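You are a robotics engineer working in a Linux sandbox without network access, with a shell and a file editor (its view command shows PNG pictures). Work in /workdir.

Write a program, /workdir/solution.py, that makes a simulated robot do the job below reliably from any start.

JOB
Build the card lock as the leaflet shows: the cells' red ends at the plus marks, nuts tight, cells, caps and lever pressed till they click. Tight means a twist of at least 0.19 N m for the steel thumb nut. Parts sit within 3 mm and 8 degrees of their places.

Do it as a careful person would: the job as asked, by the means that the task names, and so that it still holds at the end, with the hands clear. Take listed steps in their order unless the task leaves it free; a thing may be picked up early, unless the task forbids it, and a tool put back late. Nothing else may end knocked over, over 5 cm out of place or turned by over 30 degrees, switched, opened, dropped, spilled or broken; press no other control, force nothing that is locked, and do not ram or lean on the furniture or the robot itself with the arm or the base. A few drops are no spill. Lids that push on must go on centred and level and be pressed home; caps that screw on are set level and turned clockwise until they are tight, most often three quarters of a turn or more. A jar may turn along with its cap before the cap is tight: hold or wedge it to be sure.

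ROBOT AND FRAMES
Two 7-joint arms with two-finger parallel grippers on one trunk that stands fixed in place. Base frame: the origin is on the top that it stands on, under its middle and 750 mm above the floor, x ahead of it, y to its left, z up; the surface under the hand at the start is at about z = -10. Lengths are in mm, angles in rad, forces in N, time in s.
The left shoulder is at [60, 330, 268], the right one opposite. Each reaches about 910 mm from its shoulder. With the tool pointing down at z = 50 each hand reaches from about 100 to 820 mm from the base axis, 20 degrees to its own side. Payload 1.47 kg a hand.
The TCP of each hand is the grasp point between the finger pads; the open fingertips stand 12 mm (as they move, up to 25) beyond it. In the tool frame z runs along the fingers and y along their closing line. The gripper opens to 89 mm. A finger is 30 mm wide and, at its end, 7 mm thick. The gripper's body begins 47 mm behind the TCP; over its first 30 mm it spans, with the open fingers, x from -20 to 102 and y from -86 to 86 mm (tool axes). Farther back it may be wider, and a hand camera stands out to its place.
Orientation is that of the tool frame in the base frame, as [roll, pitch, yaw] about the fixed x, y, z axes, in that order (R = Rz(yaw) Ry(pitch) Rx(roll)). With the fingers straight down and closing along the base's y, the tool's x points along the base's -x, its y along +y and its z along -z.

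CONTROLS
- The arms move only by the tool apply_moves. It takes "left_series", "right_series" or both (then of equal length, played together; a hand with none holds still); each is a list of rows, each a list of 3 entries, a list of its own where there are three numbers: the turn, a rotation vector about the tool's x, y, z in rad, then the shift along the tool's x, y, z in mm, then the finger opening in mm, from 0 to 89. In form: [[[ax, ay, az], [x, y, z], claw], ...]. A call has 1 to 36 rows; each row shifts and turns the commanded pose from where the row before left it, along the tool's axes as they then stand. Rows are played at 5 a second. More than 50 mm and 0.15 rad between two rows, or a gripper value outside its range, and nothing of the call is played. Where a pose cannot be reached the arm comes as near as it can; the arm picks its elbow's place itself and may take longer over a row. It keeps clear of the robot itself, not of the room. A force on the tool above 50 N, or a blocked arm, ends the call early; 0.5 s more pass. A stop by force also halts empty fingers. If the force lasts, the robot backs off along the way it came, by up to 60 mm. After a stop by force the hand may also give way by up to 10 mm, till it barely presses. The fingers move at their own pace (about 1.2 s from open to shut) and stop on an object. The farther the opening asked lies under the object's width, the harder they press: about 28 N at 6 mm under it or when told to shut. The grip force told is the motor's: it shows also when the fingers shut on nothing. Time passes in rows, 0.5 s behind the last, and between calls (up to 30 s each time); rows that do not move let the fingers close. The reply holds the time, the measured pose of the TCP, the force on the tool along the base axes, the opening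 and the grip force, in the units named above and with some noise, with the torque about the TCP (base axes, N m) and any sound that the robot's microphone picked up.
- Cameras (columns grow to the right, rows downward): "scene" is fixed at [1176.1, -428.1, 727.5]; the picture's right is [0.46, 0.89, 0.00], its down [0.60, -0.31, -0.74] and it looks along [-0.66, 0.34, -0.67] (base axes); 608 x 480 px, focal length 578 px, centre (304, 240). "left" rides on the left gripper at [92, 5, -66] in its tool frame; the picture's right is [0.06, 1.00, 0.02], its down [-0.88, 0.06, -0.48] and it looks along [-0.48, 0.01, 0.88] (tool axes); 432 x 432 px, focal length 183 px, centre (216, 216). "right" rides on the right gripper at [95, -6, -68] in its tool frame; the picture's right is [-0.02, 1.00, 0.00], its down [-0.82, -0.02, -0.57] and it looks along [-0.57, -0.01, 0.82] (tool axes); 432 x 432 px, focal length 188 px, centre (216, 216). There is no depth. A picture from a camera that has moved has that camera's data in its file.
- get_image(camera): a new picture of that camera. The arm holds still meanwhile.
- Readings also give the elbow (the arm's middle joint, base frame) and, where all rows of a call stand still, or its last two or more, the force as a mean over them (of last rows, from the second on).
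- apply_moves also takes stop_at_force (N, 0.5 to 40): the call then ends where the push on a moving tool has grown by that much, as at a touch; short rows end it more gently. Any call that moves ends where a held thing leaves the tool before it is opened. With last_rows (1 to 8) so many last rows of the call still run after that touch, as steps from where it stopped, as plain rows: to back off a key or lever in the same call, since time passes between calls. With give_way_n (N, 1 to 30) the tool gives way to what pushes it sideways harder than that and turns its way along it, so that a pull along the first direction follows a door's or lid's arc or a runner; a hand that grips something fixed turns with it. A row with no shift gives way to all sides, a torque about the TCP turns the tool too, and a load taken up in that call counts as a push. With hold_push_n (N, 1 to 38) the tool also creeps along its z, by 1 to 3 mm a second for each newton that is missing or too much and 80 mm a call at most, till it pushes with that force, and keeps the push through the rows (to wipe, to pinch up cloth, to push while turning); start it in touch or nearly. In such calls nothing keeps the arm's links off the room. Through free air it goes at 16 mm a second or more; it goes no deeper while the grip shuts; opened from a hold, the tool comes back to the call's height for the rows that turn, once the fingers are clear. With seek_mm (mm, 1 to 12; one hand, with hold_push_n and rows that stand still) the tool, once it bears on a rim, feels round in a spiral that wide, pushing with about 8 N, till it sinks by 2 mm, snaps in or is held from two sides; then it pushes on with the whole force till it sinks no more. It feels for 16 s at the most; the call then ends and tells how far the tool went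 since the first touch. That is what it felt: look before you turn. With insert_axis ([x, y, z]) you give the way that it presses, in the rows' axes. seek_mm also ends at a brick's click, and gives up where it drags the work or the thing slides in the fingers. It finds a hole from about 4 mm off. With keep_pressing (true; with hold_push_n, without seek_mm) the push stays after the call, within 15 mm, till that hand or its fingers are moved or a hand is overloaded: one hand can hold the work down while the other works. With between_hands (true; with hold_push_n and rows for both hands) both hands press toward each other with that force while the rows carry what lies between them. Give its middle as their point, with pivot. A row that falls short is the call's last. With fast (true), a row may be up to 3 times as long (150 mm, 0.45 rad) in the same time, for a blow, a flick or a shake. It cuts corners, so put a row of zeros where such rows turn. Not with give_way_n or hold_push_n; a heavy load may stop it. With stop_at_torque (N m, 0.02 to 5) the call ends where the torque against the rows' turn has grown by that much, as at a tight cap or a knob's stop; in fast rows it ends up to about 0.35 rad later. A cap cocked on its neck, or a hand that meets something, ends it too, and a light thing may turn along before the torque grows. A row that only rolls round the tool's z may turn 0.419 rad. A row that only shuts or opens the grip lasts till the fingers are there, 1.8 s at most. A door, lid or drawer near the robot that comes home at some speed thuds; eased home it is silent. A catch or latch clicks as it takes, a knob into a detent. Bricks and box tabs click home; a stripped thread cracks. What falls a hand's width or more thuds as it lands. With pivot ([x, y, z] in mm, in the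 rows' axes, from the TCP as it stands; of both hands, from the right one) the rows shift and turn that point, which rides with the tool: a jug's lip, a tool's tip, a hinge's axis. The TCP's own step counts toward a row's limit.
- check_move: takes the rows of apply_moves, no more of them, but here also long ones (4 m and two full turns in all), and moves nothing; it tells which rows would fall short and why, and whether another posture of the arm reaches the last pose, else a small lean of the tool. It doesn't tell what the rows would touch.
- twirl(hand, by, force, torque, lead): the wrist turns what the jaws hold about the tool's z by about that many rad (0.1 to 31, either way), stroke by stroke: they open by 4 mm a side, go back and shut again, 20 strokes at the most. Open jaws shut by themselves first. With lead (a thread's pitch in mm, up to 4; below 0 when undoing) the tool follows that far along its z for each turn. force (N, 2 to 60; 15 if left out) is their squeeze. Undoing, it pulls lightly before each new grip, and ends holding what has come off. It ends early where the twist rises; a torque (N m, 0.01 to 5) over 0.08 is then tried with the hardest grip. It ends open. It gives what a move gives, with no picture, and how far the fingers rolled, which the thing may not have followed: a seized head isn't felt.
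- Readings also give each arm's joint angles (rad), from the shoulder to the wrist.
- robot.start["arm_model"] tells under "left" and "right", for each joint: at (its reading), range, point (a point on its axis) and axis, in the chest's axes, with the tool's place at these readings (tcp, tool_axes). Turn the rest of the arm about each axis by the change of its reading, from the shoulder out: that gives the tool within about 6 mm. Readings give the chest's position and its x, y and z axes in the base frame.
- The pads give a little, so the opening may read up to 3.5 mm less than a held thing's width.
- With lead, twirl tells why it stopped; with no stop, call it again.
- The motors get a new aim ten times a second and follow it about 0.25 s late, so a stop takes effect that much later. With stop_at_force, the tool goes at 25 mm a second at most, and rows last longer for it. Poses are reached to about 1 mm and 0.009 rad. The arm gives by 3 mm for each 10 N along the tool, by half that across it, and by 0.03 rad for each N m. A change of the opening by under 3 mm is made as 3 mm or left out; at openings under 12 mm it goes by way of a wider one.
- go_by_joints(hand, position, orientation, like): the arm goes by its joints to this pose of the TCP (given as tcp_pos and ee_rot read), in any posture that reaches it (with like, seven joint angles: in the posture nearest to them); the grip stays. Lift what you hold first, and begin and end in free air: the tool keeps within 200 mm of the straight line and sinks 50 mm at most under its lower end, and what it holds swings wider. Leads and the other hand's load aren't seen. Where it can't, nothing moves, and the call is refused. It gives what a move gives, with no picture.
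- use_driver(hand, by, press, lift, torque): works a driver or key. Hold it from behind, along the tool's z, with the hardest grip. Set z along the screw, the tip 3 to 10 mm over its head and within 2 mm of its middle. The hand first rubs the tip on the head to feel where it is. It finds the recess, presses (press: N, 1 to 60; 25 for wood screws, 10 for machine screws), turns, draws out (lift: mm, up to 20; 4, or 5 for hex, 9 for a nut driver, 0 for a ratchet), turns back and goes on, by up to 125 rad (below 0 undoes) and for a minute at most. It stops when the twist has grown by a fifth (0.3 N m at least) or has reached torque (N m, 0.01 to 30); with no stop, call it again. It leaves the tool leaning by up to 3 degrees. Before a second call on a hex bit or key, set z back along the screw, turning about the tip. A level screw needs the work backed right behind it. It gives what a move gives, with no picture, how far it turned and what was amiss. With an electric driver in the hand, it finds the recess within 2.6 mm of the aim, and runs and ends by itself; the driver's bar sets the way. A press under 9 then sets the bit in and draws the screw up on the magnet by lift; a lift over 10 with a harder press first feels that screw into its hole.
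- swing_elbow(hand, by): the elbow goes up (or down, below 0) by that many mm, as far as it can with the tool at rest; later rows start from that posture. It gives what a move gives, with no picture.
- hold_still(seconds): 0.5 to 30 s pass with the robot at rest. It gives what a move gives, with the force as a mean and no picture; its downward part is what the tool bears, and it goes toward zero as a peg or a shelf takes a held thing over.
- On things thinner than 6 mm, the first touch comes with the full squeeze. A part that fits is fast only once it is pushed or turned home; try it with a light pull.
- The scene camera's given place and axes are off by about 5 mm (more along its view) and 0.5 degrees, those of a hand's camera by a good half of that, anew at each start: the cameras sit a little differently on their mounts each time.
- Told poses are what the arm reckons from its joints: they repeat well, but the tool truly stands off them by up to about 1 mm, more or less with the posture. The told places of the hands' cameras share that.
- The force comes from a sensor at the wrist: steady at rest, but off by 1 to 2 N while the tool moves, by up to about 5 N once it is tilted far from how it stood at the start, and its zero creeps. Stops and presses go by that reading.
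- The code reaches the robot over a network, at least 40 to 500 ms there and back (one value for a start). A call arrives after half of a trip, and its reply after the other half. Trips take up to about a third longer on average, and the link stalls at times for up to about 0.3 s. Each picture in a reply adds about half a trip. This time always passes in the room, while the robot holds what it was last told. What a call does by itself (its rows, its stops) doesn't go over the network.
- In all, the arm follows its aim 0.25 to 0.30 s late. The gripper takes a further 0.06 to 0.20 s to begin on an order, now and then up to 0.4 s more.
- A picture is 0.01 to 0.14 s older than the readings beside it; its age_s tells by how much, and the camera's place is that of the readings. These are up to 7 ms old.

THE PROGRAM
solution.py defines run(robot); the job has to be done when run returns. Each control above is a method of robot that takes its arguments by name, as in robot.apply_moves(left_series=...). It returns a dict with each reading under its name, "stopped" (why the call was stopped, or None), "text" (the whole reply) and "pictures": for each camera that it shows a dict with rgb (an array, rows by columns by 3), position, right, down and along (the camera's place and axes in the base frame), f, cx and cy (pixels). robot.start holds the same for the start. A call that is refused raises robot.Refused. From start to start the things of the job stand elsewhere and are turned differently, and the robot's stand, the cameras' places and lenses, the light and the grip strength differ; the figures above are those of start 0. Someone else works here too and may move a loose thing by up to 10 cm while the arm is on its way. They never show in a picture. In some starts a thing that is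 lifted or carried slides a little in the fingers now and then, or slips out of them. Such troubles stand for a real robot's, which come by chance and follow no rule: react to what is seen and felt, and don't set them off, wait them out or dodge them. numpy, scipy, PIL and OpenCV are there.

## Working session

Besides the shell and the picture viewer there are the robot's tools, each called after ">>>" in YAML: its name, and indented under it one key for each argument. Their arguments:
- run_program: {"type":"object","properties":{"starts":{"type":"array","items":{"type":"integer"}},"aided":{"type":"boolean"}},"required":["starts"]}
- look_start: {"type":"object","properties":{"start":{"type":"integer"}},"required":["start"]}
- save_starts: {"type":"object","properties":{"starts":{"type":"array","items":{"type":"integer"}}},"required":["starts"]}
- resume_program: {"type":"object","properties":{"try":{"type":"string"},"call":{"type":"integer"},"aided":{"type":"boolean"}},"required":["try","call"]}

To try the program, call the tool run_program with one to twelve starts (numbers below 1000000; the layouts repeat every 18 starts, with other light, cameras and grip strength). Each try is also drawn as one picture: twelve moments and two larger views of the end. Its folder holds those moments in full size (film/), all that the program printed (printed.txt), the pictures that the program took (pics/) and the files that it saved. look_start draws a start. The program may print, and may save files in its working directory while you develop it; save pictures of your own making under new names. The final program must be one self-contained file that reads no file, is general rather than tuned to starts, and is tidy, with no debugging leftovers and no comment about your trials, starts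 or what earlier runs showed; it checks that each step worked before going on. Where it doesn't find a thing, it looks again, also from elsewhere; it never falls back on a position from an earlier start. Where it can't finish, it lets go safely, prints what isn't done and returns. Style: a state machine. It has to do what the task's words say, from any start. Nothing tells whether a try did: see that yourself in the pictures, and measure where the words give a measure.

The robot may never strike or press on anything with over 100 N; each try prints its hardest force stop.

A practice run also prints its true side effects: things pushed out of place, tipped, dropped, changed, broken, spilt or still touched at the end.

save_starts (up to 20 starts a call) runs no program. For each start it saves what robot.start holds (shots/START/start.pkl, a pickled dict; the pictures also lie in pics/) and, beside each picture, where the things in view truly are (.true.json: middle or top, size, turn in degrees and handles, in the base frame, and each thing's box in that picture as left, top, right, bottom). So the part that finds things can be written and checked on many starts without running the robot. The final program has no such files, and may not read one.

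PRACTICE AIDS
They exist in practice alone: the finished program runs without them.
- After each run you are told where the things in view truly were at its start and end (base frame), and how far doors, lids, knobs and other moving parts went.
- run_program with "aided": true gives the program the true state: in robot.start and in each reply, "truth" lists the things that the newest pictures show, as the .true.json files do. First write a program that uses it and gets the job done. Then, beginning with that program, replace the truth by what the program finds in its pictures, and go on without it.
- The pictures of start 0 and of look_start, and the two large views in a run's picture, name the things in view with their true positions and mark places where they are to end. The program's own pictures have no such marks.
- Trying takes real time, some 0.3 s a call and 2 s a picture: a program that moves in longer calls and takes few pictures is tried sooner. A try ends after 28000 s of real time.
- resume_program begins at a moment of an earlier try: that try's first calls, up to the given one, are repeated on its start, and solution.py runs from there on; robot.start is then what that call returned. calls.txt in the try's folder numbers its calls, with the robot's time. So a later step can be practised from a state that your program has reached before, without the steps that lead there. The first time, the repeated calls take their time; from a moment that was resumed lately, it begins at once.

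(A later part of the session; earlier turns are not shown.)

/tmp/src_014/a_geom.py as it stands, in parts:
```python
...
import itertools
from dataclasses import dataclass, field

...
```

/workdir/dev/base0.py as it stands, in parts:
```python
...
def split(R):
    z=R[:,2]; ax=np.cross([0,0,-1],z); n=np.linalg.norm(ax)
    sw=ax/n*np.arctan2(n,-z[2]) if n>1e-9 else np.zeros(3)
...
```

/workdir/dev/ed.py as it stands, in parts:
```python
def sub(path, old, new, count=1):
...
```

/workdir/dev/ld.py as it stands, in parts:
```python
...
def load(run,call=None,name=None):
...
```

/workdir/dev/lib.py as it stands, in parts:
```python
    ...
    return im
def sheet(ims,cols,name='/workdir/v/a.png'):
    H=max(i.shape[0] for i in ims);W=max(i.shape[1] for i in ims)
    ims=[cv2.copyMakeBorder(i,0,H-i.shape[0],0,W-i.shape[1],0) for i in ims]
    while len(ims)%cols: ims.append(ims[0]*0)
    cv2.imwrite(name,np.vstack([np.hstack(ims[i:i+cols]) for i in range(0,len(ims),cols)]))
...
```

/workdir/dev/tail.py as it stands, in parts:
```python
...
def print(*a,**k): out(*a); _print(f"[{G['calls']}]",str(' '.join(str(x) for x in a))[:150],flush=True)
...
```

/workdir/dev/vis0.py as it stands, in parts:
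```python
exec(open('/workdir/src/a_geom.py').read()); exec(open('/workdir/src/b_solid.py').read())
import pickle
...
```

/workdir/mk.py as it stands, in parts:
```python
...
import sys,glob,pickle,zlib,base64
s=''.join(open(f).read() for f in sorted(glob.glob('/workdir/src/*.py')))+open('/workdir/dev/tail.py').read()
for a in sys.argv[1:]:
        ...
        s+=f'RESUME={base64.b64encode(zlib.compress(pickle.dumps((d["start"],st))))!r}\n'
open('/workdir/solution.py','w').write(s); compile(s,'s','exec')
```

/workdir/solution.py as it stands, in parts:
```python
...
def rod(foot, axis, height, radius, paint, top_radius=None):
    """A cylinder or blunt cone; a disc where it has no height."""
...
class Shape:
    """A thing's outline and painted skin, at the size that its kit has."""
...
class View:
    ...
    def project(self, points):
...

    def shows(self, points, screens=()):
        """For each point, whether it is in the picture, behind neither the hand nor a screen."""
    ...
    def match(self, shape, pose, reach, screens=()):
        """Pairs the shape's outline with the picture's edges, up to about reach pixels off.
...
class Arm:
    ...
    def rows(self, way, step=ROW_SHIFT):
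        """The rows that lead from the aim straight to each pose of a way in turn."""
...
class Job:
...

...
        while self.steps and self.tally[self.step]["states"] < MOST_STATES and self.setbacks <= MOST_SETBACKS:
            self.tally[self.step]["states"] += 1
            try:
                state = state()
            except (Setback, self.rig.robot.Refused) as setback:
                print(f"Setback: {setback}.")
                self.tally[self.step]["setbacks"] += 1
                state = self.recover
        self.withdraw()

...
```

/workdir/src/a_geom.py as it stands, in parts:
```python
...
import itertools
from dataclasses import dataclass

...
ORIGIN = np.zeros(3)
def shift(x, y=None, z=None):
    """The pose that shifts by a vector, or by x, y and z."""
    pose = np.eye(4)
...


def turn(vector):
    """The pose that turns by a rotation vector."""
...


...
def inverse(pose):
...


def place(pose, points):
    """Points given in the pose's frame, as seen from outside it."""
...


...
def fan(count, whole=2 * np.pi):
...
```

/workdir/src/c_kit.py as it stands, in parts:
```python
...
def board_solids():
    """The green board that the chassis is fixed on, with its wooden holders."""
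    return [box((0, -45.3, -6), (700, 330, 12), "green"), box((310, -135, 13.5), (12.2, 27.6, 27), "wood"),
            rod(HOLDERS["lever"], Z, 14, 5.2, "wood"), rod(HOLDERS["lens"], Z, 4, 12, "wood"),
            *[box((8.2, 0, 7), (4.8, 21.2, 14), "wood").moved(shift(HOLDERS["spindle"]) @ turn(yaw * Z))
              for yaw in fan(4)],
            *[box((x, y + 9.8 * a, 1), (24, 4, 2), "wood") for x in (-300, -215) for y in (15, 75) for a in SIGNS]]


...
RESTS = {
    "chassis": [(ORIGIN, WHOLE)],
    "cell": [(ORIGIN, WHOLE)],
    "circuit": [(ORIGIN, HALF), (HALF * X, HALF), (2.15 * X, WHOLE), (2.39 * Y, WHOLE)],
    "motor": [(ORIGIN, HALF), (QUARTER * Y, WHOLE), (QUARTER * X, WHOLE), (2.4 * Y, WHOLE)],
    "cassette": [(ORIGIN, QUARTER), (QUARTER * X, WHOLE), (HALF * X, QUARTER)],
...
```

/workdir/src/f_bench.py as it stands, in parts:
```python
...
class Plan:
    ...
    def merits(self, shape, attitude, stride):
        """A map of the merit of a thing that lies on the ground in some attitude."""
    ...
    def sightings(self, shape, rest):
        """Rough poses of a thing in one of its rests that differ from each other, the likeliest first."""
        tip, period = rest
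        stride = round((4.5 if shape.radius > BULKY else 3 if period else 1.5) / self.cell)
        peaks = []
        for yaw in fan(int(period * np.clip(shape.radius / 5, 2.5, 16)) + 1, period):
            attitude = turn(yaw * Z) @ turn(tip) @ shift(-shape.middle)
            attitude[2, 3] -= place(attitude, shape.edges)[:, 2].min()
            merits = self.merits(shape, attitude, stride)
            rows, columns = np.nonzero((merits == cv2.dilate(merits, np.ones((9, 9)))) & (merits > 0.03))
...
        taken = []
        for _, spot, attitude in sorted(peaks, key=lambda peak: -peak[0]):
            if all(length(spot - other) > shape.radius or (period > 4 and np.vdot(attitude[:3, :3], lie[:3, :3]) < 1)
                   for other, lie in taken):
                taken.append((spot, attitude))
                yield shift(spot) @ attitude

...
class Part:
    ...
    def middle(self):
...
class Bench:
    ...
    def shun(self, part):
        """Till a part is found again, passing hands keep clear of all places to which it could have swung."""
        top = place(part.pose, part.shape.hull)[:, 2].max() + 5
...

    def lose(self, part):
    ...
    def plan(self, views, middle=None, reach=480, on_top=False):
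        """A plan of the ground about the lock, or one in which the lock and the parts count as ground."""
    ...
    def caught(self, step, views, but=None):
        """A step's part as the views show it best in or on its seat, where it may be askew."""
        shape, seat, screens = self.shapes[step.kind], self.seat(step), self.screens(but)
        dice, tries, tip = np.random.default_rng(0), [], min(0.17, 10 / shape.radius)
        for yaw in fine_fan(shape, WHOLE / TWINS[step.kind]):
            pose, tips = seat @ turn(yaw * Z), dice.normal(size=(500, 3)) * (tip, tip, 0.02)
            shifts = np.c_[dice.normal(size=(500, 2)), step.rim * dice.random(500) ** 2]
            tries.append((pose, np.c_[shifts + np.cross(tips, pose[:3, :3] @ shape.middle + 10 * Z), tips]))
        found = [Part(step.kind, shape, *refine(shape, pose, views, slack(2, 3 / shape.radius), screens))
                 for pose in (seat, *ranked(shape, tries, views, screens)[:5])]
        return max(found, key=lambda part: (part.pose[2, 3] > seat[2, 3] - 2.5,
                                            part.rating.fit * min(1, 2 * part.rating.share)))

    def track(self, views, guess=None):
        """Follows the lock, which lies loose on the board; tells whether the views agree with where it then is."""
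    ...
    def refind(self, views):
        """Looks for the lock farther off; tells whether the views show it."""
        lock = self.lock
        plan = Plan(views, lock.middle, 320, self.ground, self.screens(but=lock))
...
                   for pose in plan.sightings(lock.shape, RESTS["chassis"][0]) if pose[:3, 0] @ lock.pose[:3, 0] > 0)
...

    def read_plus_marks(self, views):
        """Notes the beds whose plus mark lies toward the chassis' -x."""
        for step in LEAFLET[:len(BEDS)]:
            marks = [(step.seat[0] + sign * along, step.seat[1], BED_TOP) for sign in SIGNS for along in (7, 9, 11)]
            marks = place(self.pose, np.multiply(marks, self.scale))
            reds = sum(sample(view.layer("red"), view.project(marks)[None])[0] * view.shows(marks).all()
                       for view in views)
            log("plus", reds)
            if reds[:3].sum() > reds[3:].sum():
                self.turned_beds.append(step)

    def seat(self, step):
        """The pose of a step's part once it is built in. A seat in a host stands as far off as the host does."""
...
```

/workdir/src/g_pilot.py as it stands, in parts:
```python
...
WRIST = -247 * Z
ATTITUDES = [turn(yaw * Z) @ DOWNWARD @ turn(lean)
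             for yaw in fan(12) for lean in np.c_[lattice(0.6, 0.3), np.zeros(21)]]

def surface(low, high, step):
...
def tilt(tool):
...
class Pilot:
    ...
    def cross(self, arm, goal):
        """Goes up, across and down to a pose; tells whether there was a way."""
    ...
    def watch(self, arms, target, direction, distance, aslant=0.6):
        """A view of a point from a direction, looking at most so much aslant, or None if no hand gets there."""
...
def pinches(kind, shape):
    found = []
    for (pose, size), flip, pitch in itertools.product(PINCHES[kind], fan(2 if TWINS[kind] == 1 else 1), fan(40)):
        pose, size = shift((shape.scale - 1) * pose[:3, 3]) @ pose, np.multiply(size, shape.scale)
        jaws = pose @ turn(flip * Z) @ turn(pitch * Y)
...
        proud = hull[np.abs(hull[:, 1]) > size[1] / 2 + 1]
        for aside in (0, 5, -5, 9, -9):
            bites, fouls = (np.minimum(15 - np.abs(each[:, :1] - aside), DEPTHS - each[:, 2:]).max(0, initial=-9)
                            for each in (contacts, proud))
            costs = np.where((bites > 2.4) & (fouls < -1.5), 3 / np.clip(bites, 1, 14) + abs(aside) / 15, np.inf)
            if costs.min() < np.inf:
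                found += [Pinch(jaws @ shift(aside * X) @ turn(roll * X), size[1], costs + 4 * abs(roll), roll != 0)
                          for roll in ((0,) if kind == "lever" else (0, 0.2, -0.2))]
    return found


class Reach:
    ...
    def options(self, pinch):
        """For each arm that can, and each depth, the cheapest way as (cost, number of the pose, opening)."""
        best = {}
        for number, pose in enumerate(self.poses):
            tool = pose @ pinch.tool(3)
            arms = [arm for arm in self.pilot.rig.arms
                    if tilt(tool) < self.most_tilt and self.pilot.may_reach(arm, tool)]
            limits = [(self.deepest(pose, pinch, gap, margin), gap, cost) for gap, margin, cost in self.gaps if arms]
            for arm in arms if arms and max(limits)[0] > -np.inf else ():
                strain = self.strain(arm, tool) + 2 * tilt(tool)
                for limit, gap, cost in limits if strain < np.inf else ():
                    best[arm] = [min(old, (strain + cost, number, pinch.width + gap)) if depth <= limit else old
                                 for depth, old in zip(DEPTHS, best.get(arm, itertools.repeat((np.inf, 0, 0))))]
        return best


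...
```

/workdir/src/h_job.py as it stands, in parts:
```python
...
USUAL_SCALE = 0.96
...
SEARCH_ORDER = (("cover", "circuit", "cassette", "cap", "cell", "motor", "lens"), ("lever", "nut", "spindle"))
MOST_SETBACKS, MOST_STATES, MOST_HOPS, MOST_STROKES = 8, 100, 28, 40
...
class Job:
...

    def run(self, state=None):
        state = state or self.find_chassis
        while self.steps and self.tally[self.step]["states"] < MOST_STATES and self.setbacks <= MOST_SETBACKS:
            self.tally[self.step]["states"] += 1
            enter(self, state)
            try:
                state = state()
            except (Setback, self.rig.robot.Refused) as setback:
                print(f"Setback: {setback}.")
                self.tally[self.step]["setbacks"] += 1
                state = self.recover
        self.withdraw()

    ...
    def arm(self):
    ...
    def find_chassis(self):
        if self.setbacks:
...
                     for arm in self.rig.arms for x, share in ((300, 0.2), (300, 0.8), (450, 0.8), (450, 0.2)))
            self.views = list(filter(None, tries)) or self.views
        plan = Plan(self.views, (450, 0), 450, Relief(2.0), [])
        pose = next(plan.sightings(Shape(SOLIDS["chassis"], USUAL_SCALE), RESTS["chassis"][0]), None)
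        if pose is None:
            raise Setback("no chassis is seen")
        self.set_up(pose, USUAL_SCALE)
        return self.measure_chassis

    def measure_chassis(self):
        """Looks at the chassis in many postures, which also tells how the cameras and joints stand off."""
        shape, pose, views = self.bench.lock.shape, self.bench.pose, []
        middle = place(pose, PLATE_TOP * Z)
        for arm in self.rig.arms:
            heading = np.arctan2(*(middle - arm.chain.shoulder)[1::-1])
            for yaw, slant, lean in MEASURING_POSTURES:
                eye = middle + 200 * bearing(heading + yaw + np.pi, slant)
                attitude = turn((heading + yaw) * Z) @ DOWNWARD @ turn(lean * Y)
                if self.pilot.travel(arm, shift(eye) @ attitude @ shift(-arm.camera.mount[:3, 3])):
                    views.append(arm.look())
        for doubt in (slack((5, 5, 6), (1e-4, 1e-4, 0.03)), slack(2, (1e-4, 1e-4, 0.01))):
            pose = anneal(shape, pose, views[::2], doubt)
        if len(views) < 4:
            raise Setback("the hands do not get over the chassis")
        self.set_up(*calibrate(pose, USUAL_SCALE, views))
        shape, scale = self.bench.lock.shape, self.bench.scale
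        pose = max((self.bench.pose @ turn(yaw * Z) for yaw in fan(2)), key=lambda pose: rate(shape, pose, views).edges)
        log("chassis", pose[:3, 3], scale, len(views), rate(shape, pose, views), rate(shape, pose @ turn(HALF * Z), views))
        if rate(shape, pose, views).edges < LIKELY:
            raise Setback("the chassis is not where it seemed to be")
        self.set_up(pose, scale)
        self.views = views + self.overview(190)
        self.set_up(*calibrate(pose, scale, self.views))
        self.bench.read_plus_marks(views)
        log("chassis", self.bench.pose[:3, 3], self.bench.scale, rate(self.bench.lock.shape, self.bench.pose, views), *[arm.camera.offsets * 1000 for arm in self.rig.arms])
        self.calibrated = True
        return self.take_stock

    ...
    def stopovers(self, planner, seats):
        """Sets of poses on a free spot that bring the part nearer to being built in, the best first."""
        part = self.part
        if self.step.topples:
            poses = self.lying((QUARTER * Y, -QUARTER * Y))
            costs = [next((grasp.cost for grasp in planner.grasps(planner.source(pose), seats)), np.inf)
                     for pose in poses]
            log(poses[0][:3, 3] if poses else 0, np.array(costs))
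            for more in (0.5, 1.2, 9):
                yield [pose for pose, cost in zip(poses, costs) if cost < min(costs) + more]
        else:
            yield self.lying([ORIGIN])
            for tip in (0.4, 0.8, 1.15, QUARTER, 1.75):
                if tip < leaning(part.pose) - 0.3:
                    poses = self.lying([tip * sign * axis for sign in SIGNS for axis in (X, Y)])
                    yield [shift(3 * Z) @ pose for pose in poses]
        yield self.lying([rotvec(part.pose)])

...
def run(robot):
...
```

```bash
cd /workdir; export OMP_NUM_THREADS=1; cat > v/e.py <<'E'
exec(open('/workdir/dev/ed.py').read())
sub('src/a_geom.py','import dataclass, field','import dataclass')
sub('src/c_kit.py','''@ turn(yaw * Z)) for yaw in fan(4)],
''','''@ turn(yaw * Z))
              for yaw in fan(4)],
''')
F='src/f_bench.py'
sub(F,'''            for n in np.argsort(merits[rows, columns])[-12:]:
                peaks.append((merits[rows[n], columns[n]], self.points[stride * rows[n], stride * columns[n]], attitude))
''','''            merits, spots = merits[rows, columns], self.points[stride * rows, stride * columns]
            peaks += [(merits[n], spots[n], attitude) for n in np.argsort(merits)[-12:]]
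''')
sub(F,'''        self.shunned.append(Part("room", Shape([rod(ORIGIN, -Z, 50, 2 * part.shape.radius, "steel")]), shift(*part.middle[:2], top)))
''','''        room = Shape([rod(ORIGIN, -Z, 50, 2 * part.shape.radius, "steel")])
        self.shunned.append(Part("room", room, shift(*part.middle[:2], top)))
''')
sub(F,'''        return max(found, key=lambda part: (part.pose[2, 3] > seat[2, 3] - 2.5, part.rating.fit * min(1, 2 * part.rating.share)))
''','''        return max(found, key=lambda part: (part.pose[2, 3] > seat[2, 3] - 2.5,
                                            part.rating.fit * min(1, 2 * part.rating.share)))
''')
sub(F,'''        guesses = (pose for pose in plan.sightings(lock.shape, RESTS["chassis"][0]) if pose[:3, 0] @ lock.pose[:3, 0] > 0)
        return any(self.track(views, shift((lock.pose - guess)[2, 3] * Z) @ guess) for guess in itertools.islice(guesses, 2))
''','''        guesses = (shift((lock.pose - pose)[2, 3] * Z) @ pose
                   for pose in plan.sightings(lock.shape, RESTS["chassis"][0]) if pose[:3, 0] @ lock.pose[:3, 0] > 0)
        return any(self.track(views, guess) for guess in itertools.islice(guesses, 2))
''')
sub(F,'''view.project(marks)[None])[0] * view.shows(marks).all() for view in views)
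''','''view.project(marks)[None])[0] * view.shows(marks).all()
                       for view in views)
''')
F='src/g_pilot.py'
sub(F,'''@ turn(lean) for yaw in fan(12) for lean in''','''@ turn(lean)
             for yaw in fan(12) for lean in''')
sub(F,'''        hull, contacts = (place(inverse(jaws), each) for each in (shape.hull, place(pose, surface(-size / 2, size / 2, 2))))
''','''        hull, contacts = place(inverse(jaws), shape.hull), place(inverse(jaws) @ pose, surface(-size / 2, size / 2, 2))
''')
sub(F,'''            arms = [arm for arm in self.pilot.rig.arms if tilt(tool) <''','''            arms = [arm for arm in self.pilot.rig.arms
                    if tilt(tool) <''')
F='src/h_job.py'
sub(F,'''            tries = (self.pilot.watch([arm], np.array([x, share * arm.chain.shoulder[1], 0]), Z, 400 - 20 * self.setbacks)
''','''            height = 400 - 20 * self.setbacks
            tries = (self.pilot.watch([arm], np.array([x, share * arm.chain.shoulder[1], 0]), Z, height)
''')
sub(F,'''in ((-0.5, 0.35, 0), (-1.8, 0, 0.4), (-3.1, 0.6, -0.3), (-4.5, 0.3, 0), (-5.7, 0, 0.4)):''','''in MEASURING_POSTURES:''')
sub(F,'''SEARCH_ORDER =''','''MEASURING_POSTURES = ((-0.5, 0.35, 0), (-1.8, 0, 0.4), (-3.1, 0.6, -0.3), (-4.5, 0.3, 0), (-5.7, 0, 0.4))
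SEARCH_ORDER =''')
sub(F,'''seats)), np.inf) for pose in poses]
''','''seats)), np.inf)
                     for pose in poses]
''')
E
grep -n "field" src/*.py; python v/e.py; python mk.py
cat > final.py <<'E'
# builds the finished solution.py from src/, without the development calls
import ast,glob,re,collections
s=''.join(open(f).read() for f in sorted(glob.glob('/workdir/src/*.py')))
dev=r'(log|note|enter|missed|drift|held)\('
s=''.join(l for l in s.splitlines(True) if not re.match(r'\s+((if .*|else): )?'+dev,l))
old='''    def run(self, state=None):
        state = state or self.find_chassis
'''
assert old in s
s=s.replace(old,'''    def run(self):
        state = self.find_chassis
''').rstrip()+'\n'
s=re.sub(r'\n+(# -{20,}\n#.*\n# -{20,})\n+',lambda m:'\n\n\n'+m[1]+'\n\n',s)
open('/workdir/solution.py','w').write(s)
tree=ast.parse(s)
loads=collections.Counter(n.id for n in ast.walk(tree) if isinstance(n,ast.Name) and isinstance(n.ctx,ast.Load))
attrs=collections.Counter(n.attr for n in ast.walk(tree) if isinstance(n,ast.Attribute) and isinstance(n.ctx,ast.Load))
ns={}; exec(compile(s,'solution','exec'),ns)
import builtins,symtable
print('unused globals',[k for k in ns if not k.startswith('__') and not loads[k] and k!='run'])
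print('unused methods',[f.name for c in ast.walk(tree) if isinstance(c,ast.ClassDef) for f in c.body if isinstance(f,ast.FunctionDef) and not f.name.startswith('__') and not attrs[f.name]])
print('unused attributes',{n.attr for n in ast.walk(tree) if isinstance(n,ast.Attribute) and isinstance(n.ctx,ast.Store) and not attrs[n.attr]})
for f in ast.walk(tree):
    if isinstance(f,ast.FunctionDef):
        L={n.id for n in ast.walk(f) if isinstance(n,ast.Name) and isinstance(n.ctx,ast.Load)}
        S={n.id for n in ast.walk(f) if isinstance(n,ast.Name) and isinstance(n.ctx,ast.Store)}|{a.arg for a in f.args.args}
        if S-L-{'_','self'}: print('unused in',f.name,S-L-{'_','self'})
def walk(t):
    for x in t.get_symbols():
        if x.is_global() and x.is_referenced() and x.get_name() not in ns and not hasattr(builtins,x.get_name()): print('UNDEFINED',x.get_name(),t.get_name())
    for c in t.get_children(): walk(c)
walk(symtable.symtable(s,'s','exec'))
print(len(s.splitlines()),'lines; long:',[n+1 for n,l in enumerate(s.splitlines()) if len(l)>120])
E
python final.py
```

```text
src/a_geom.py:10:from dataclasses import dataclass, field
unused globals []
unused methods []
unused attributes set()
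UNDEFINED x top
UNDEFINED y top
UNDEFINED a top
UNDEFINED radius top
UNDEFINED roll top
UNDEFINED yaw top
UNDEFINED lean top
2343 lines; long: []
```

```bash
cd /workdir; grep -nE "#[^-]|print\(|open\(|truth" solution.py | grep -v -- "-----" | cut -c1-170; df -h /workdir | tail -1; free -m | head -2
```

```text
19:# Poses
121:# Shapes made of convex solids
266:# The kit, at its nominal size
268:# The chassis' frame has its origin under the middle of the wooden base, x toward the lever's
269:# end and z up. Each part's frame is parallel to it once the part is built in.
339:# How each thing may lie, the likeliest first: its turn from upright, and after how much of a
340:# further turn about the vertical it looks the same.
357:# Parts whose outline is much the same upside down: whether the top (1) or the bottom (-1) has a pattern,
358:# between which radii it lies, and the contrast that tells it from the plain face.
361:# How many turns about its own z leave a part as it was.
365:# Where a part may be pinched: the pose and size of a box between the pads, which close along its y.
414:# Pictures, and how shapes are fitted to them
771:# The arms
1006:# What lies where
1021:            window, heights = footprint(part.shape, part.pose.tobytes())
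1044:def footprint(shape, pose_bytes):
1415:# Ways among the things
1600:# Grasps
1750:# The job
1761:# What a part is taken up for: to be built in, to be perched on its seat for a better grasp, or to be set down.
1825:                print(f"Setback: {setback}.")
2339:        print(f"Not done: {', '.join(step.kind for step in self.steps)}." if self.steps else "The lock is built.")
/dev/vda        252G  7.2G   75G   9% /
               total        used        free      shared  buff/cache   available
Mem:            3984         340        3673          13         188        3644
```

>>> run_program:
  starts: [100,101,102,103,104,105,106,107]

```text
start 100: the program ran to its end; ended at 1761 s after 960 calls; force stops 0; side effects: none; picture: runs/037_start100/film.png
truly, at the start (base frame, mm): spring cassette middle [450.0, -168.0, 16.0], turned 169.0 degrees; square spindle middle [500.0, -204.0, 32.0], turned -173.0 degrees; clutch motor middle [334.0, 72.0, 18.0], turned -31.0 degrees; reader circuit middle [515.0, -282.0, 11.0], turned 9.0 degrees; bronze lock cover middle [274.0, 42.0, 22.0], turned -88.0 degrees; lock cell middle [458.0, 345.0, 15.0], turned 88.0 degrees; lock cell middle [463.0, 259.0, 15.0], turned -86.0 degrees; lock cell middle [377.0, 343.0, 15.0], turned 86.0 degrees; lock cell middle [387.0, 247.0, 15.0], turned -89.0 degrees; steel thumb nut middle [338.0, 356.0, 15.0], turned -95.0 degrees; steel thumb nut middle [336.0, 243.0, 15.0], turned 176.0 degrees; round reader cap middle [264.0, 393.0, 3.0], turned 74.0 degrees; green signal lens middle [180.0, 196.0, 3.0], turned -100.0 degrees; door lever middle [295.0, -176.0, 18.0], turned -40.0 degrees; lock chassis middle [410.0, 52.0, 44.0], turned -86.0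 degrees; card lock board middle [368.0, 49.0, 15.0], turned -86.0 degrees
truly, at the end (base frame, mm): bronze lock cover middle [410.0, 53.0, 50.0], turned -86.0 degrees; steel thumb nut middle [401.0, 175.0, 71.0], turned -149.0 degrees; steel thumb nut middle [420.0, -70.0, 71.0], turned -110.0 degrees; round reader cap middle [411.0, 34.0, 68.0], turned 171.0 degrees; green signal lens middle [409.0, 72.0, 68.0], turned 176.0 degrees; door lever middle [372.0, -41.0, 86.0], turned -90.0 degrees
The lock is built.

start 101: the program ran to its end; ended at 1947 s after 996 calls; force stops 0; side effects: none; picture: runs/037_start101/film.png
truly, at the start (base frame, mm): spring cassette middle [194.0, 423.0, 11.0], turned -109.0 degrees; square spindle middle [450.0, -199.0, 29.0], turned -1.0 degrees; clutch motor middle [349.0, -89.0, 14.0], turned 171.0 degrees; reader circuit middle [425.0, -224.0, 11.0], turned -81.0 degrees; bronze lock cover middle [235.0, 93.0, 18.0], turned 96.0 degrees; lock cell middle [419.0, 407.0, 10.0], turned 96.0 degrees; lock cell middle [428.0, 324.0, 10.0], turned -84.0 degrees; lock cell middle [341.0, 393.0, 10.0], turned -88.0 degrees; lock cell middle [371.0, 334.0, 10.0], turned 92.0 degrees; steel thumb nut middle [269.0, 456.0, -1.0], turned 124.0 degrees; steel thumb nut middle [280.0, 278.0, 11.0], turned 67.0 degrees; round reader cap middle [472.0, 153.0, 10.0], turned 136.0 degrees; green signal lens middle [149.0, 202.0, -1.0], turned 155.0 degrees; door lever middle [200.0, -144.0, 13.0], turned -179.0 degrees; lock chassis middle [377.0, 107.0, 41.0], turned -84.0 degrees; card lock leaflet middle [635.0, 63.0, 115.0], turned -85.0 degrees
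truly, at the end (base frame, mm): bronze lock cover middle [377.0, 108.0, 48.0], turned -84.0 degrees; steel thumb nut middle [364.0, 235.0, 70.0], turned 160.0 degrees; steel thumb nut middle [390.0, -20.0, 70.0], turned 16.0 degrees; round reader cap middle [379.0, 89.0, 66.0], turned 10.0 degrees; green signal lens middle [375.0, 128.0, 66.0], turned 94.0 degrees; door lever middle [340.0, 6.0, 85.0], turned -84.0 degrees
The lock is built.

start 102: the program ran to its end; ended at 1938 s after 1030 calls; force stops 0; side effects: none; picture: runs/037_start102/film.png
truly, at the start (base frame, mm): spring cassette middle [206.0, 231.0, 12.0], turned -179.0 degrees; square spindle middle [486.0, -277.0, 29.0], turned 172.0 degrees; clutch motor middle [453.0, -223.0, 15.0], turned 12.0 degrees; reader circuit middle [372.0, -318.0, 12.0], turned 68.0 degrees; bronze lock cover middle [192.0, -28.0, 19.0], turned 89.0 degrees; lock cell middle [425.0, 268.0, 11.0], turned 95.0 degrees; lock cell middle [409.0, 197.0, 11.0], turned -83.0 degrees; lock cell middle [370.0, 272.0, 11.0], turned 88.0 degrees; lock cell middle [375.0, 183.0, 11.0], turned 95.0 degrees; steel thumb nut middle [305.0, 333.0, 0.0], turned -107.0 degrees; steel thumb nut middle [309.0, 186.0, 12.0], turned -17.0 degrees; round reader cap middle [336.0, -227.0, 11.0], turned -85.0 degrees; green signal lens middle [169.0, 152.0, 11.0], turned -41.0 degrees; door lever middle [267.0, -281.0, 15.0], turned 162.0 degrees; lock chassis middle [381.0, -21.0, 41.0], turned -85.0 degrees; card lock board middle [339.0, -25.0, 12.0], turned -85.0 degrees
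truly, at the end (base frame, mm): bronze lock cover middle [381.0, -20.0, 47.0], turned -85.0 degrees; steel thumb nut middle [370.0, 104.0, 68.0], turned -32.0 degrees; steel thumb nut middle [392.0, -144.0, 68.0], turned 33.0 degrees; round reader cap middle [383.0, -39.0, 65.0], turned 100.0 degrees; green signal lens middle [380.0, -1.0, 65.0], turned -78.0 degrees; door lever middle [344.0, -118.0, 83.0], turned -85.0 degrees
The lock is built.

start 103: the program ran to its end; ended at 1877 s after 1040 calls; force stops 0; side effects: none; picture: runs/037_start103/film.png
truly, at the start (base frame, mm): spring cassette middle [492.0, -235.0, 18.0], turned -3.0 degrees; square spindle middle [468.0, -311.0, 34.0], turned -28.0 degrees; clutch motor middle [489.0, -79.0, 20.0], turned 95.0 degrees; reader circuit middle [373.0, -357.0, 13.0], turned -135.0 degrees; bronze lock cover middle [188.0, -163.0, 19.0], turned -93.0 degrees; lock cell middle [485.0, 259.0, 17.0], turned 79.0 degrees; lock cell middle [452.0, 195.0, 17.0], turned -87.0 degrees; lock cell middle [395.0, 249.0, 17.0], turned 97.0 degrees; lock cell middle [413.0, 188.0, 17.0], turned -84.0 degrees; steel thumb nut middle [359.0, 325.0, 10.0], turned 39.0 degrees; steel thumb nut middle [363.0, 204.0, 17.0], turned 30.0 degrees; round reader cap middle [296.0, 347.0, 6.0], turned 57.0 degrees; green signal lens middle [283.0, 149.0, 17.0], turned 114.0 degrees; door lever middle [288.0, -269.0, 20.0], turned 154.0 degrees; lock chassis middle [408.0, -11.0, 46.0], turned -88.0 degrees; card lock leaflet middle [637.0, 27.0, 132.0], turned -86.0 degrees
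truly, at the end (base frame, mm): bronze lock cover middle [408.0, -12.0, 52.0], turned -87.0 degrees; steel thumb nut middle [413.0, -132.0, 73.0], turned -46.0 degrees; steel thumb nut middle [402.0, 110.0, 73.0], turned 143.0 degrees; round reader cap middle [409.0, -30.0, 70.0], turned -144.0 degrees; green signal lens middle [407.0, 7.0, 70.0], turned 76.0 degrees; door lever middle [368.0, -107.0, 87.0], turned -87.0 degrees
The lock is built.

start 104: the program ran to its end; ended at 1947 s after 1028 calls; force stops 0; side effects: none; picture: runs/037_start104/film.png
truly, at the start (base frame, mm): spring cassette middle [253.0, 236.0, 14.0], turned 30.0 degrees; square spindle middle [500.0, -305.0, 31.0], turned -176.0 degrees; clutch motor middle [501.0, -29.0, 17.0], turned -129.0 degrees; reader circuit middle [374.0, -382.0, 3.0], turned -87.0 degrees; bronze lock cover middle [282.0, -33.0, 20.0], turned -86.0 degrees; lock cell middle [441.0, 258.0, 13.0], turned 98.0 degrees; lock cell middle [443.0, 181.0, 13.0], turned -92.0 degrees; lock cell middle [402.0, 257.0, 13.0], turned -85.0 degrees; lock cell middle [410.0, 173.0, 13.0], turned 96.0 degrees; steel thumb nut middle [284.0, 279.0, 14.0], turned 141.0 degrees; steel thumb nut middle [316.0, 158.0, 14.0], turned -48.0 degrees; round reader cap middle [518.0, 49.0, 13.0], turned -11.0 degrees; green signal lens middle [199.0, -135.0, 2.0], turned -106.0 degrees; door lever middle [289.0, -255.0, 16.0], turned 108.0 degrees; lock chassis middle [416.0, -21.0, 42.0], turned -85.0 degrees; card lock board middle [374.0, -24.0, 14.0], turned -85.0 degrees
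truly, at the end (base frame, mm): bronze lock cover middle [416.0, -21.0, 48.0], turned -85.0 degrees; steel thumb nut middle [404.0, 100.0, 69.0], turned 167.0 degrees; steel thumb nut middle [426.0, -141.0, 69.0], turned 119.0 degrees; round reader cap middle [417.0, -39.0, 66.0], turned -6.0 degrees; green signal lens middle [414.0, -3.0, 66.0], turned -31.0 degrees; door lever middle [380.0, -116.0, 83.0], turned -86.0 degrees
The lock is built.

start 105: the program ran to its end; ended at 2456 s after 1416 calls; force stops 0; side effects: none; picture: runs/037_start105/film.png
truly, at the start (base frame, mm): spring cassette middle [501.0, -33.0, 13.0], turned 50.0 degrees; square spindle middle [415.0, -248.0, 33.0], turned 137.0 degrees; clutch motor middle [406.0, -181.0, 19.0], turned 160.0 degrees; reader circuit middle [342.0, -299.0, 12.0], turned -77.0 degrees; bronze lock cover middle [172.0, 103.0, 20.0], turned 71.0 degrees; lock cell middle [467.0, 328.0, 15.0], turned -85.0 degrees; lock cell middle [465.0, 254.0, 15.0], turned -94.0 degrees; lock cell middle [413.0, 305.0, 15.0], turned 89.0 degrees; lock cell middle [407.0, 242.0, 15.0], turned 87.0 degrees; steel thumb nut middle [390.0, 407.0, 4.0], turned 24.0 degrees; steel thumb nut middle [362.0, 226.0, 16.0], turned -159.0 degrees; round reader cap middle [259.0, 327.0, 15.0], turned -22.0 degrees; green signal lens middle [219.0, 354.0, 15.0], turned 106.0 degrees; door lever middle [231.0, -181.0, 18.0], turned 20.0 degrees; lock chassis middle [384.0, 44.0, 44.0], turned -93.0 degrees; card lock board middle [343.0, 46.0, 16.0], turned -93.0 degrees
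truly, at the end (base frame, mm): bronze lock cover middle [382.0, 43.0, 50.0], turned -91.0 degrees; steel thumb nut middle [378.0, -79.0, 71.0], turned 125.0 degrees; steel thumb nut middle [384.0, 164.0, 71.0], turned -65.0 degrees; round reader cap middle [381.0, 24.0, 68.0], turned 137.0 degrees; green signal lens middle [382.0, 62.0, 68.0], turned 104.0 degrees; door lever middle [335.0, -49.0, 86.0], turned -91.0 degrees
Setback: the cell does not go into its seat.
Setback: the right hand did not arrive: stopped in row 3 (right hand): the held thing left the tool; the commanded pose is now the measured one.
Setback: the right hand did not arrive: stopped in row 7 (right hand): the held thing left the tool; the commanded pose is now the measured one.
The lock is built.

start 106: the program ran to its end; ended at 2091 s after 1037 calls; force stops 0; side effects: none; picture: runs/037_start106/film.png
truly, at the start (base frame, mm): spring cassette middle [509.0, 205.0, 7.0], turned 1.0 degrees; square spindle middle [443.0, -235.0, 28.0], turned -73.0 degrees; clutch motor middle [443.0, -128.0, 14.0], turned 36.0 degrees; reader circuit middle [316.0, -209.0, 12.0], turned -156.0 degrees; bronze lock cover middle [257.0, 62.0, 18.0], turned 91.0 degrees; lock cell middle [453.0, 354.0, 11.0], turned 84.0 degrees; lock cell middle [453.0, 266.0, 11.0], turned -88.0 degrees; lock cell middle [396.0, 330.0, 11.0], turned -91.0 degrees; lock cell middle [381.0, 255.0, 11.0], turned 103.0 degrees; steel thumb nut middle [349.0, 333.0, 11.0], turned -79.0 degrees; steel thumb nut middle [345.0, 280.0, 11.0], turned 79.0 degrees; round reader cap middle [159.0, 415.0, 0.0], turned 179.0 degrees; green signal lens middle [199.0, 94.0, 11.0], turned 58.0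 degrees; door lever middle [191.0, -115.0, 11.0], turned -172.0 degrees; card lock leaflet middle [648.0, -25.0, 119.0], turned -90.0 degrees; lock chassis middle [391.0, 65.0, 40.0], turned -88.0 degrees
truly, at the end (base frame, mm): bronze lock cover middle [391.0, 64.0, 46.0], turned -88.0 degrees; steel thumb nut middle [394.0, -57.0, 67.0], turned 134.0 degrees; steel thumb nut middle [387.0, 185.0, 67.0], turned 169.0 degrees; round reader cap middle [392.0, 46.0, 64.0], turned 91.0 degrees; green signal lens middle [390.0, 83.0, 64.0], turned -31.0 degrees; door lever middle [349.0, -29.0, 81.0], turned -88.0 degrees
The lock is built.

start 107: the program ran to its end; ended at 1832 s after 996 calls; force stops 0; side effects: none; picture: runs/037_start107/film.png
truly, at the start (base frame, mm): spring cassette middle [389.0, -228.0, 10.0], turned 41.0 degrees; square spindle middle [420.0, -335.0, 27.0], turned -24.0 degrees; clutch motor middle [498.0, 3.0, 13.0], turned -63.0 degrees; reader circuit middle [315.0, -316.0, 10.0], turned 30.0 degrees; bronze lock cover middle [190.0, -69.0, 15.0], turned -85.0 degrees; lock cell middle [525.0, 236.0, 9.0], turned 90.0 degrees; lock cell middle [498.0, 162.0, 9.0], turned -95.0 degrees; lock cell middle [465.0, 239.0, 9.0], turned 83.0 degrees; lock cell middle [441.0, 168.0, 9.0], turned 82.0 degrees; steel thumb nut middle [431.0, 294.0, 10.0], turned -9.0 degrees; steel thumb nut middle [370.0, 208.0, 10.0], turned 106.0 degrees; round reader cap middle [305.0, 332.0, -3.0], turned 125.0 degrees; green signal lens middle [332.0, 227.0, 9.0], turned 63.0 degrees; door lever middle [255.0, -274.0, 25.0], turned -5.0 degrees; lock chassis middle [408.0, -38.0, 40.0], turned -95.0 degrees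; card lock leaflet middle [656.0, -58.0, 124.0], turned -99.0 degrees
truly, at the end (base frame, mm): bronze lock cover middle [409.0, -39.0, 46.0], turned -95.0 degrees; steel thumb nut middle [420.0, 88.0, 68.0], turned 133.0 degrees; steel thumb nut middle [396.0, -164.0, 68.0], turned -87.0 degrees; round reader cap middle [407.0, -58.0, 64.0], turned 74.0 degrees; green signal lens middle [411.0, -20.0, 64.0], turned -59.0 degrees; door lever middle [354.0, -131.0, 83.0], turned -95.0 degrees
Setback: the right hand did not arrive: stopped in row 17 (right hand): the held thing left the tool; the commanded pose is now the measured one.
The lock is built.
```

View /workdir/runs/037_start105/film.png

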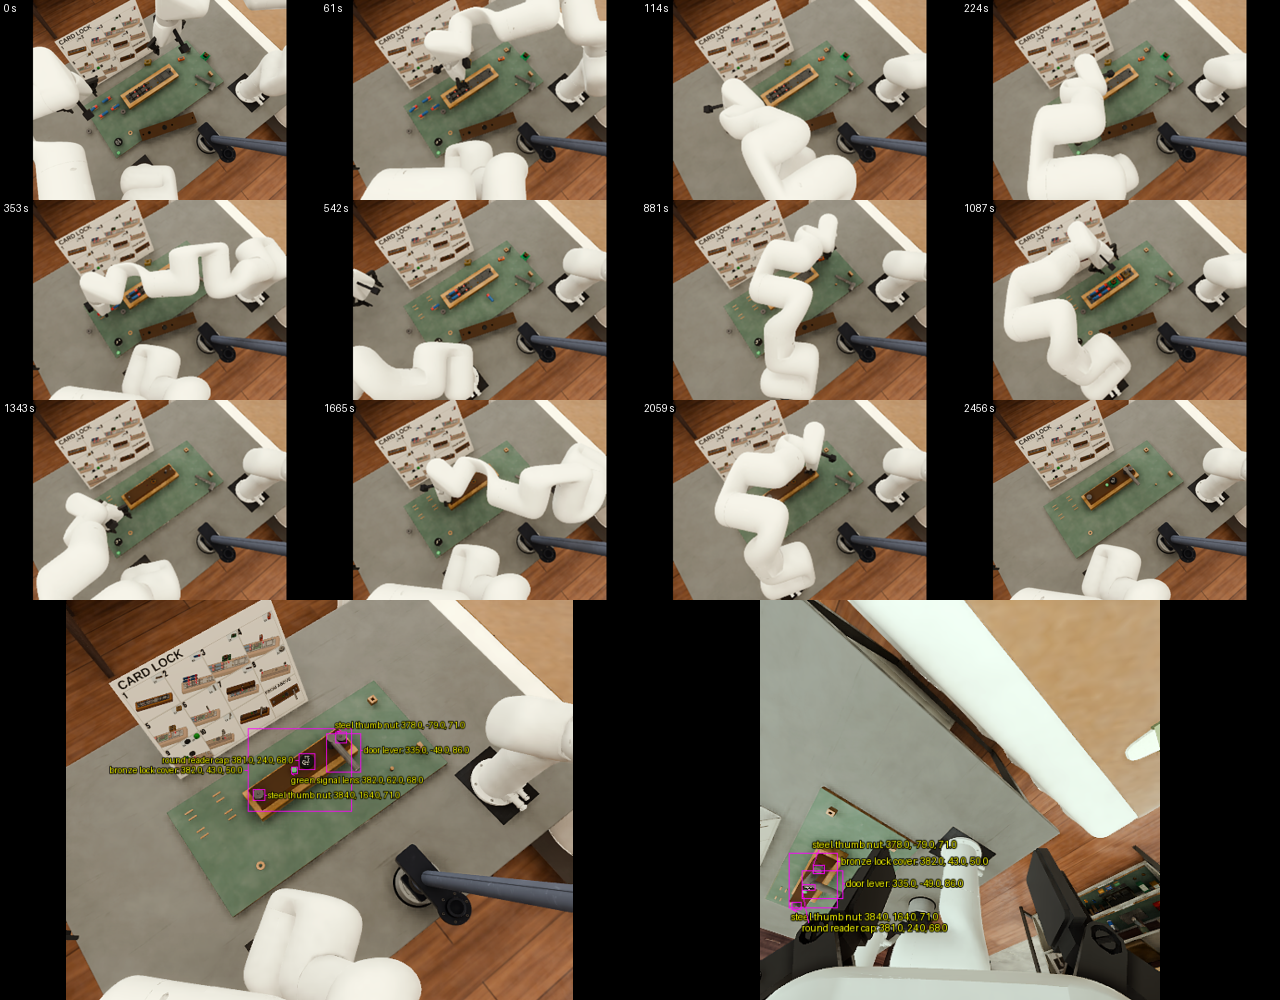

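```bash
cd /workdir; cp solution.py v/final_037.py; ls runs/037_start105 runs/037_start105/film; ls runs/037_start105/pics | wc -l; ls runs/037_start105/pics | head -8; head -c 1500 runs/037_start105/calls.txt; cat runs/037_start105/pics/$(ls runs/037_start105/pics | grep json | tail -1)
```

```text
runs/037_start105:
calls.txt
film
film.png
pics
printed.txt
solution.py

runs/037_start105/film:
00_0s.png
01_61s.png
02_114s.png
03_224s.png
04_353s.png
05_542s.png
06_881s.png
07_1087s.png
08_1343s.png
09_1665s.png
10_2059s.png
11_2456s.png
466
000_left.json
000_left.png
000_right.json
000_right.png
000_scene.json
000_scene.png
009_left.json
009_left.png
1 4.7 s check_move
2 11.9 s apply_moves
3 12.0 s check_move
4 19.7 s apply_moves
5 21.3 s apply_moves
6 22.2 s apply_moves
7 22.3 s get_image
8 22.4 s check_move
9 25.4 s apply_moves
10 25.4 s get_image
11 25.5 s check_move
12 28.7 s apply_moves
13 28.8 s get_image
14 28.9 s check_move
15 32.0 s apply_moves
16 32.1 s get_image
17 32.2 s check_move
18 35.0 s apply_moves
19 35.9 s swing_elbow
20 36.0 s get_image
21 36.1 s check_move
22 37.0 s apply_moves
23 38.1 s swing_elbow
24 45.5 s apply_moves
25 45.5 s check_move
26 53.3 s apply_moves
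27 54.3 s apply_moves
28 54.3 s get_image
29 54.4 s check_move
30 57.4 s apply_moves
31 57.4 s get_image
32 57.6 s check_move
33 60.7 s apply_moves
34 60.8 s get_image
35 60.9 s check_move
36 64.0 s apply_moves
37 64.1 s get_image
38 64.2 s check_move
39 67.0 s apply_moves
40 67.1 s get_image
41 79.7 s check_move
42 81.1 s apply_moves
43 82.1 s apply_moves
44 82.1 s get_image
45 82.3 s check_move
46 83.6 s apply_moves
47 83.7 s get_image
48 83.9 s check_move
49 85.4 s apply_moves
50 85.5 s get_image
51 85.6 s check_move
52 87.0 s apply_moves
53 87.0 s get_image
54 87.2 s check_move
55 89.5 s apply_moves
56 89.6 s get_image
57 89.7 s check_move
58 91.1 s apply_moves
59 91.1 s get_image
60 91.3 s check_move
61 93.1 s apply_moves
62 93.1 s get_image
63 93.3 s check_move
64 95.0 s apply_moves
65 96.0 s apply_moves
66 96.0 s get_image
67 96.2 s check_move
68 97.6 s apply_moves
69 97.6 s get_image
70 97.8 s check_move
71 99.2 s apply_moves
72 99.2 {"position": [395.7, 145.3, 141.3], "right": [-0.8725, -0.4873, -0.0362], "down": [-0.4435, 0.7586, 0.4773], "along": [-0.2052, 0.4325, -0.878], "f": 184.2, "cx": 216.0, "cy": 216.0, "age_s": 0.034}
```

```bash
cd /workdir; cat > dev/chk.py <<'E'
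# chk.py RUN START:x,y,z,yaw ... (the cover's true middle at the end) -> v/a.png
import sys,glob,json,cv2,numpy as np
run=sys.argv[1]; rows=[]
for a in sys.argv[2:]:
    s,p=a.split(':'); x,y,z,yaw=map(float,p.split(',')); yaw=np.radians(yaw); ex=np.array([np.cos(yaw),np.sin(yaw),0]); ey=np.cross([0,0,1],ex)
    F=sorted(glob.glob(f'/workdir/runs/{run}_start{s}/pics/*.png'),key=lambda f:int(f.split('/')[-1].split('_')[0])); F=[f for f in F if 'scene' not in f]
    def ortho(f,x0,x1,h,k=2.4):
        c=json.load(open(f[:-3]+'json')); U,V=np.meshgrid(np.arange(x0,x1,1/k),np.arange(30,-30,-1/k))
        P=np.array([x,y,z+h])+U[...,None]*ex+V[...,None]*ey-c['position']; d=P@c['along']
        if d.min()<20 or np.linalg.norm(P.mean((0,1)))>260: return None
        return cv2.remap(cv2.imread(f),np.float32(c['cx']+c['f']*(P@c['right'])/d),np.float32(c['cy']+c['f']*(P@c['down'])/d),cv2.INTER_CUBIC)
    def frac(im,ch):
        im=im.astype(float)+8; return np.mean(im[...,ch]>1.5*np.delete(im,ch,2)[...,-1 if ch==0 else 0:].max(2))
    S=[(frac(o,0),frac(o,2)) if (o:=ortho(f,-118,-5,-10,1)) is not None else (0,0) for f in F]
    S=np.array(S).min(1); last=max(n for n in range(len(F)) if S[n]>.55*S.max())
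    n1=max(range(last-25,last+1),key=lambda n:S[n]+.0005*n)
    def near(n,u):
        c=json.load(open(F[n][:-3]+'json')); o=ortho(F[n],u-60,u+60,-8,1)
        return -9 if o is None else np.mean(o.max(2)>45)-np.linalg.norm(np.array([x,y,z])+u*ex-c['position'])/600
    n2=max(range(last-14,last-3),key=lambda n:near(n,55)); n3=max(range(len(F)-2,len(F)),key=lambda n:near(n,55))
    im=np.hstack([ortho(F[n1],-120,0,-10),ortho(F[n2],-5,135,-8),ortho(F[n3],-40,140,24) if ortho(F[n3],-40,140,24) is not None else np.zeros((144,432,3),np.uint8)])
    im=np.uint8(255*(im/255)**.7); cv2.putText(im,s,(2,14),0,.5,(0,255,255),2); rows.append(im)
cv2.imwrite('/workdir/v/a.png',np.vstack(rows))
E
python dev/chk.py 037 100:410,53,50,-86 101:377,108,48,-84 102:381,-20,47,-85 103:408,-12,52,-87.4 104:416,-21,48,-85 105:382,43,50,-91.4 106:391,64,46,-88.3 107:409,-39,46,-95.4
```

```text
(no output)
```

View /workdir/v/a.png

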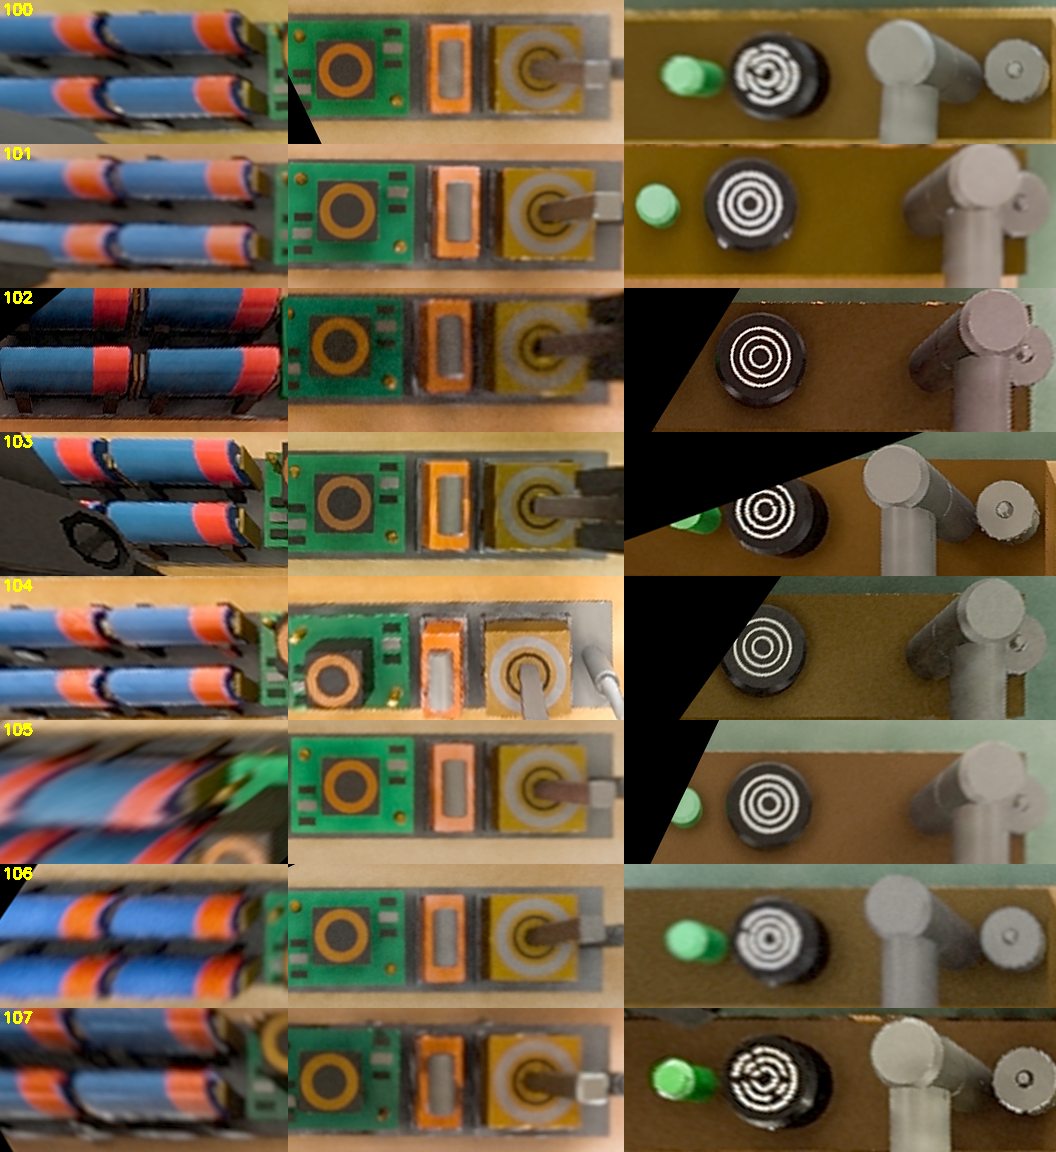

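```bash
cd /workdir; awk '$2>250 && $2<560 && $4=="get_image"{printf "%s(%ds) ",$1,$2}' runs/037_start105/calls.txt; echo; awk '{print $4}' runs/037_start105/calls.txt | head -460 | uniq -c | awk '{n+=$1} $1>8{print n,$0}'; ls runs/037_start105/pics | grep png | sed -n 35,85p | tr '\n' ' '
```

```text
167(250s) 170(253s) 180(269s) 185(277s) 189(280s) 191(283s) 207(306s) 210(308s) 218(322s) 221(326s) 225(329s) 235(343s) 240(351s) 245(359s) 247(361s) 252(368s) 265(389s) 278(410s) 291(430s) 304(451s) 315(464s) 323(476s) 327(478s) 332(489s) 335(491s) 338(493s) 341(495s) 344(496s) 347(498s) 350(500s) 353(501s) 357(504s) 361(507s) 365(510s) 375(526s) 378(528s) 381(530s) 384(532s) 389(543s) 394(550s) 397(551s) 
264      12 apply_moves
277      12 apply_moves
290      12 apply_moves
303      12 apply_moves
1059_right.png 1065_right.png 1067_right.png 107_left.png 112_left.png 1135_right.png 1138_right.png 1149_left.png 1152_left.png 1155_left.png 1158_left.png 115_left.png 1161_left.png 1164_left.png 1169_left.png 1174_left.png 1180_left.png 1182_left.png 120_left.png 123_left.png 1248_left.png 1251_left.png 1255_left.png 1259_left.png 1268_right.png 1274_right.png 1279_right.png 127_left.png 1284_right.png 1287_right.png 1305_right.png 1308_right.png 1316_left.png 1320_left.png 1325_left.png 132_left.png 1336_right.png 1341_right.png 1347_right.png 1349_right.png 1369_right.png 1372_right.png 1376_right.png 1380_right.png 1384_right.png 138_left.png 1390_right.png 1395_right.png 1406_right.png 1410_right.png 1414_right.png 
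```

```bash
cd /workdir; cat > dev/pp.py <<'E'
import sys,glob,cv2,numpy as np
ims=[]
for n in sys.argv[2:]:
    im=cv2.imread(glob.glob(f'/workdir/runs/{sys.argv[1]}/pics/{int(n):03d}_*.png')[0]); im=np.uint8(255*(im/255)**.7); cv2.putText(im,n,(4,18),0,.6,(0,255,255),2); ims.append(im)
while len(ims)%3: ims.append(ims[0]*0)
cv2.imwrite('/workdir/v/a.png',np.vstack([np.hstack(ims[i:i+3]) for i in range(0,len(ims),3)]))
E
python dev/pp.py 037_start105 235 240 247 252 278 304
```

```text
Traceback (most recent call last):
  File "/workdir/dev/pp.py", line 4, in <module>
    im=cv2.imread(glob.glob(f'/workdir/runs/{sys.argv[1]}/pics/{int(n):03d}_*.png')[0]); im=np.uint8(255*(im/255)**.7); cv2.putText(im,n,(4,18),0,.6,(0,255,255),2); ims.append(im)
                  ~~~~~~~~~~~~~~~~~~~~~~~~~~~~~~~~~~~~~~~~~~~~~~~~~~~~~~~~~~~~~~~~~^^^
IndexError: list index out of range
```

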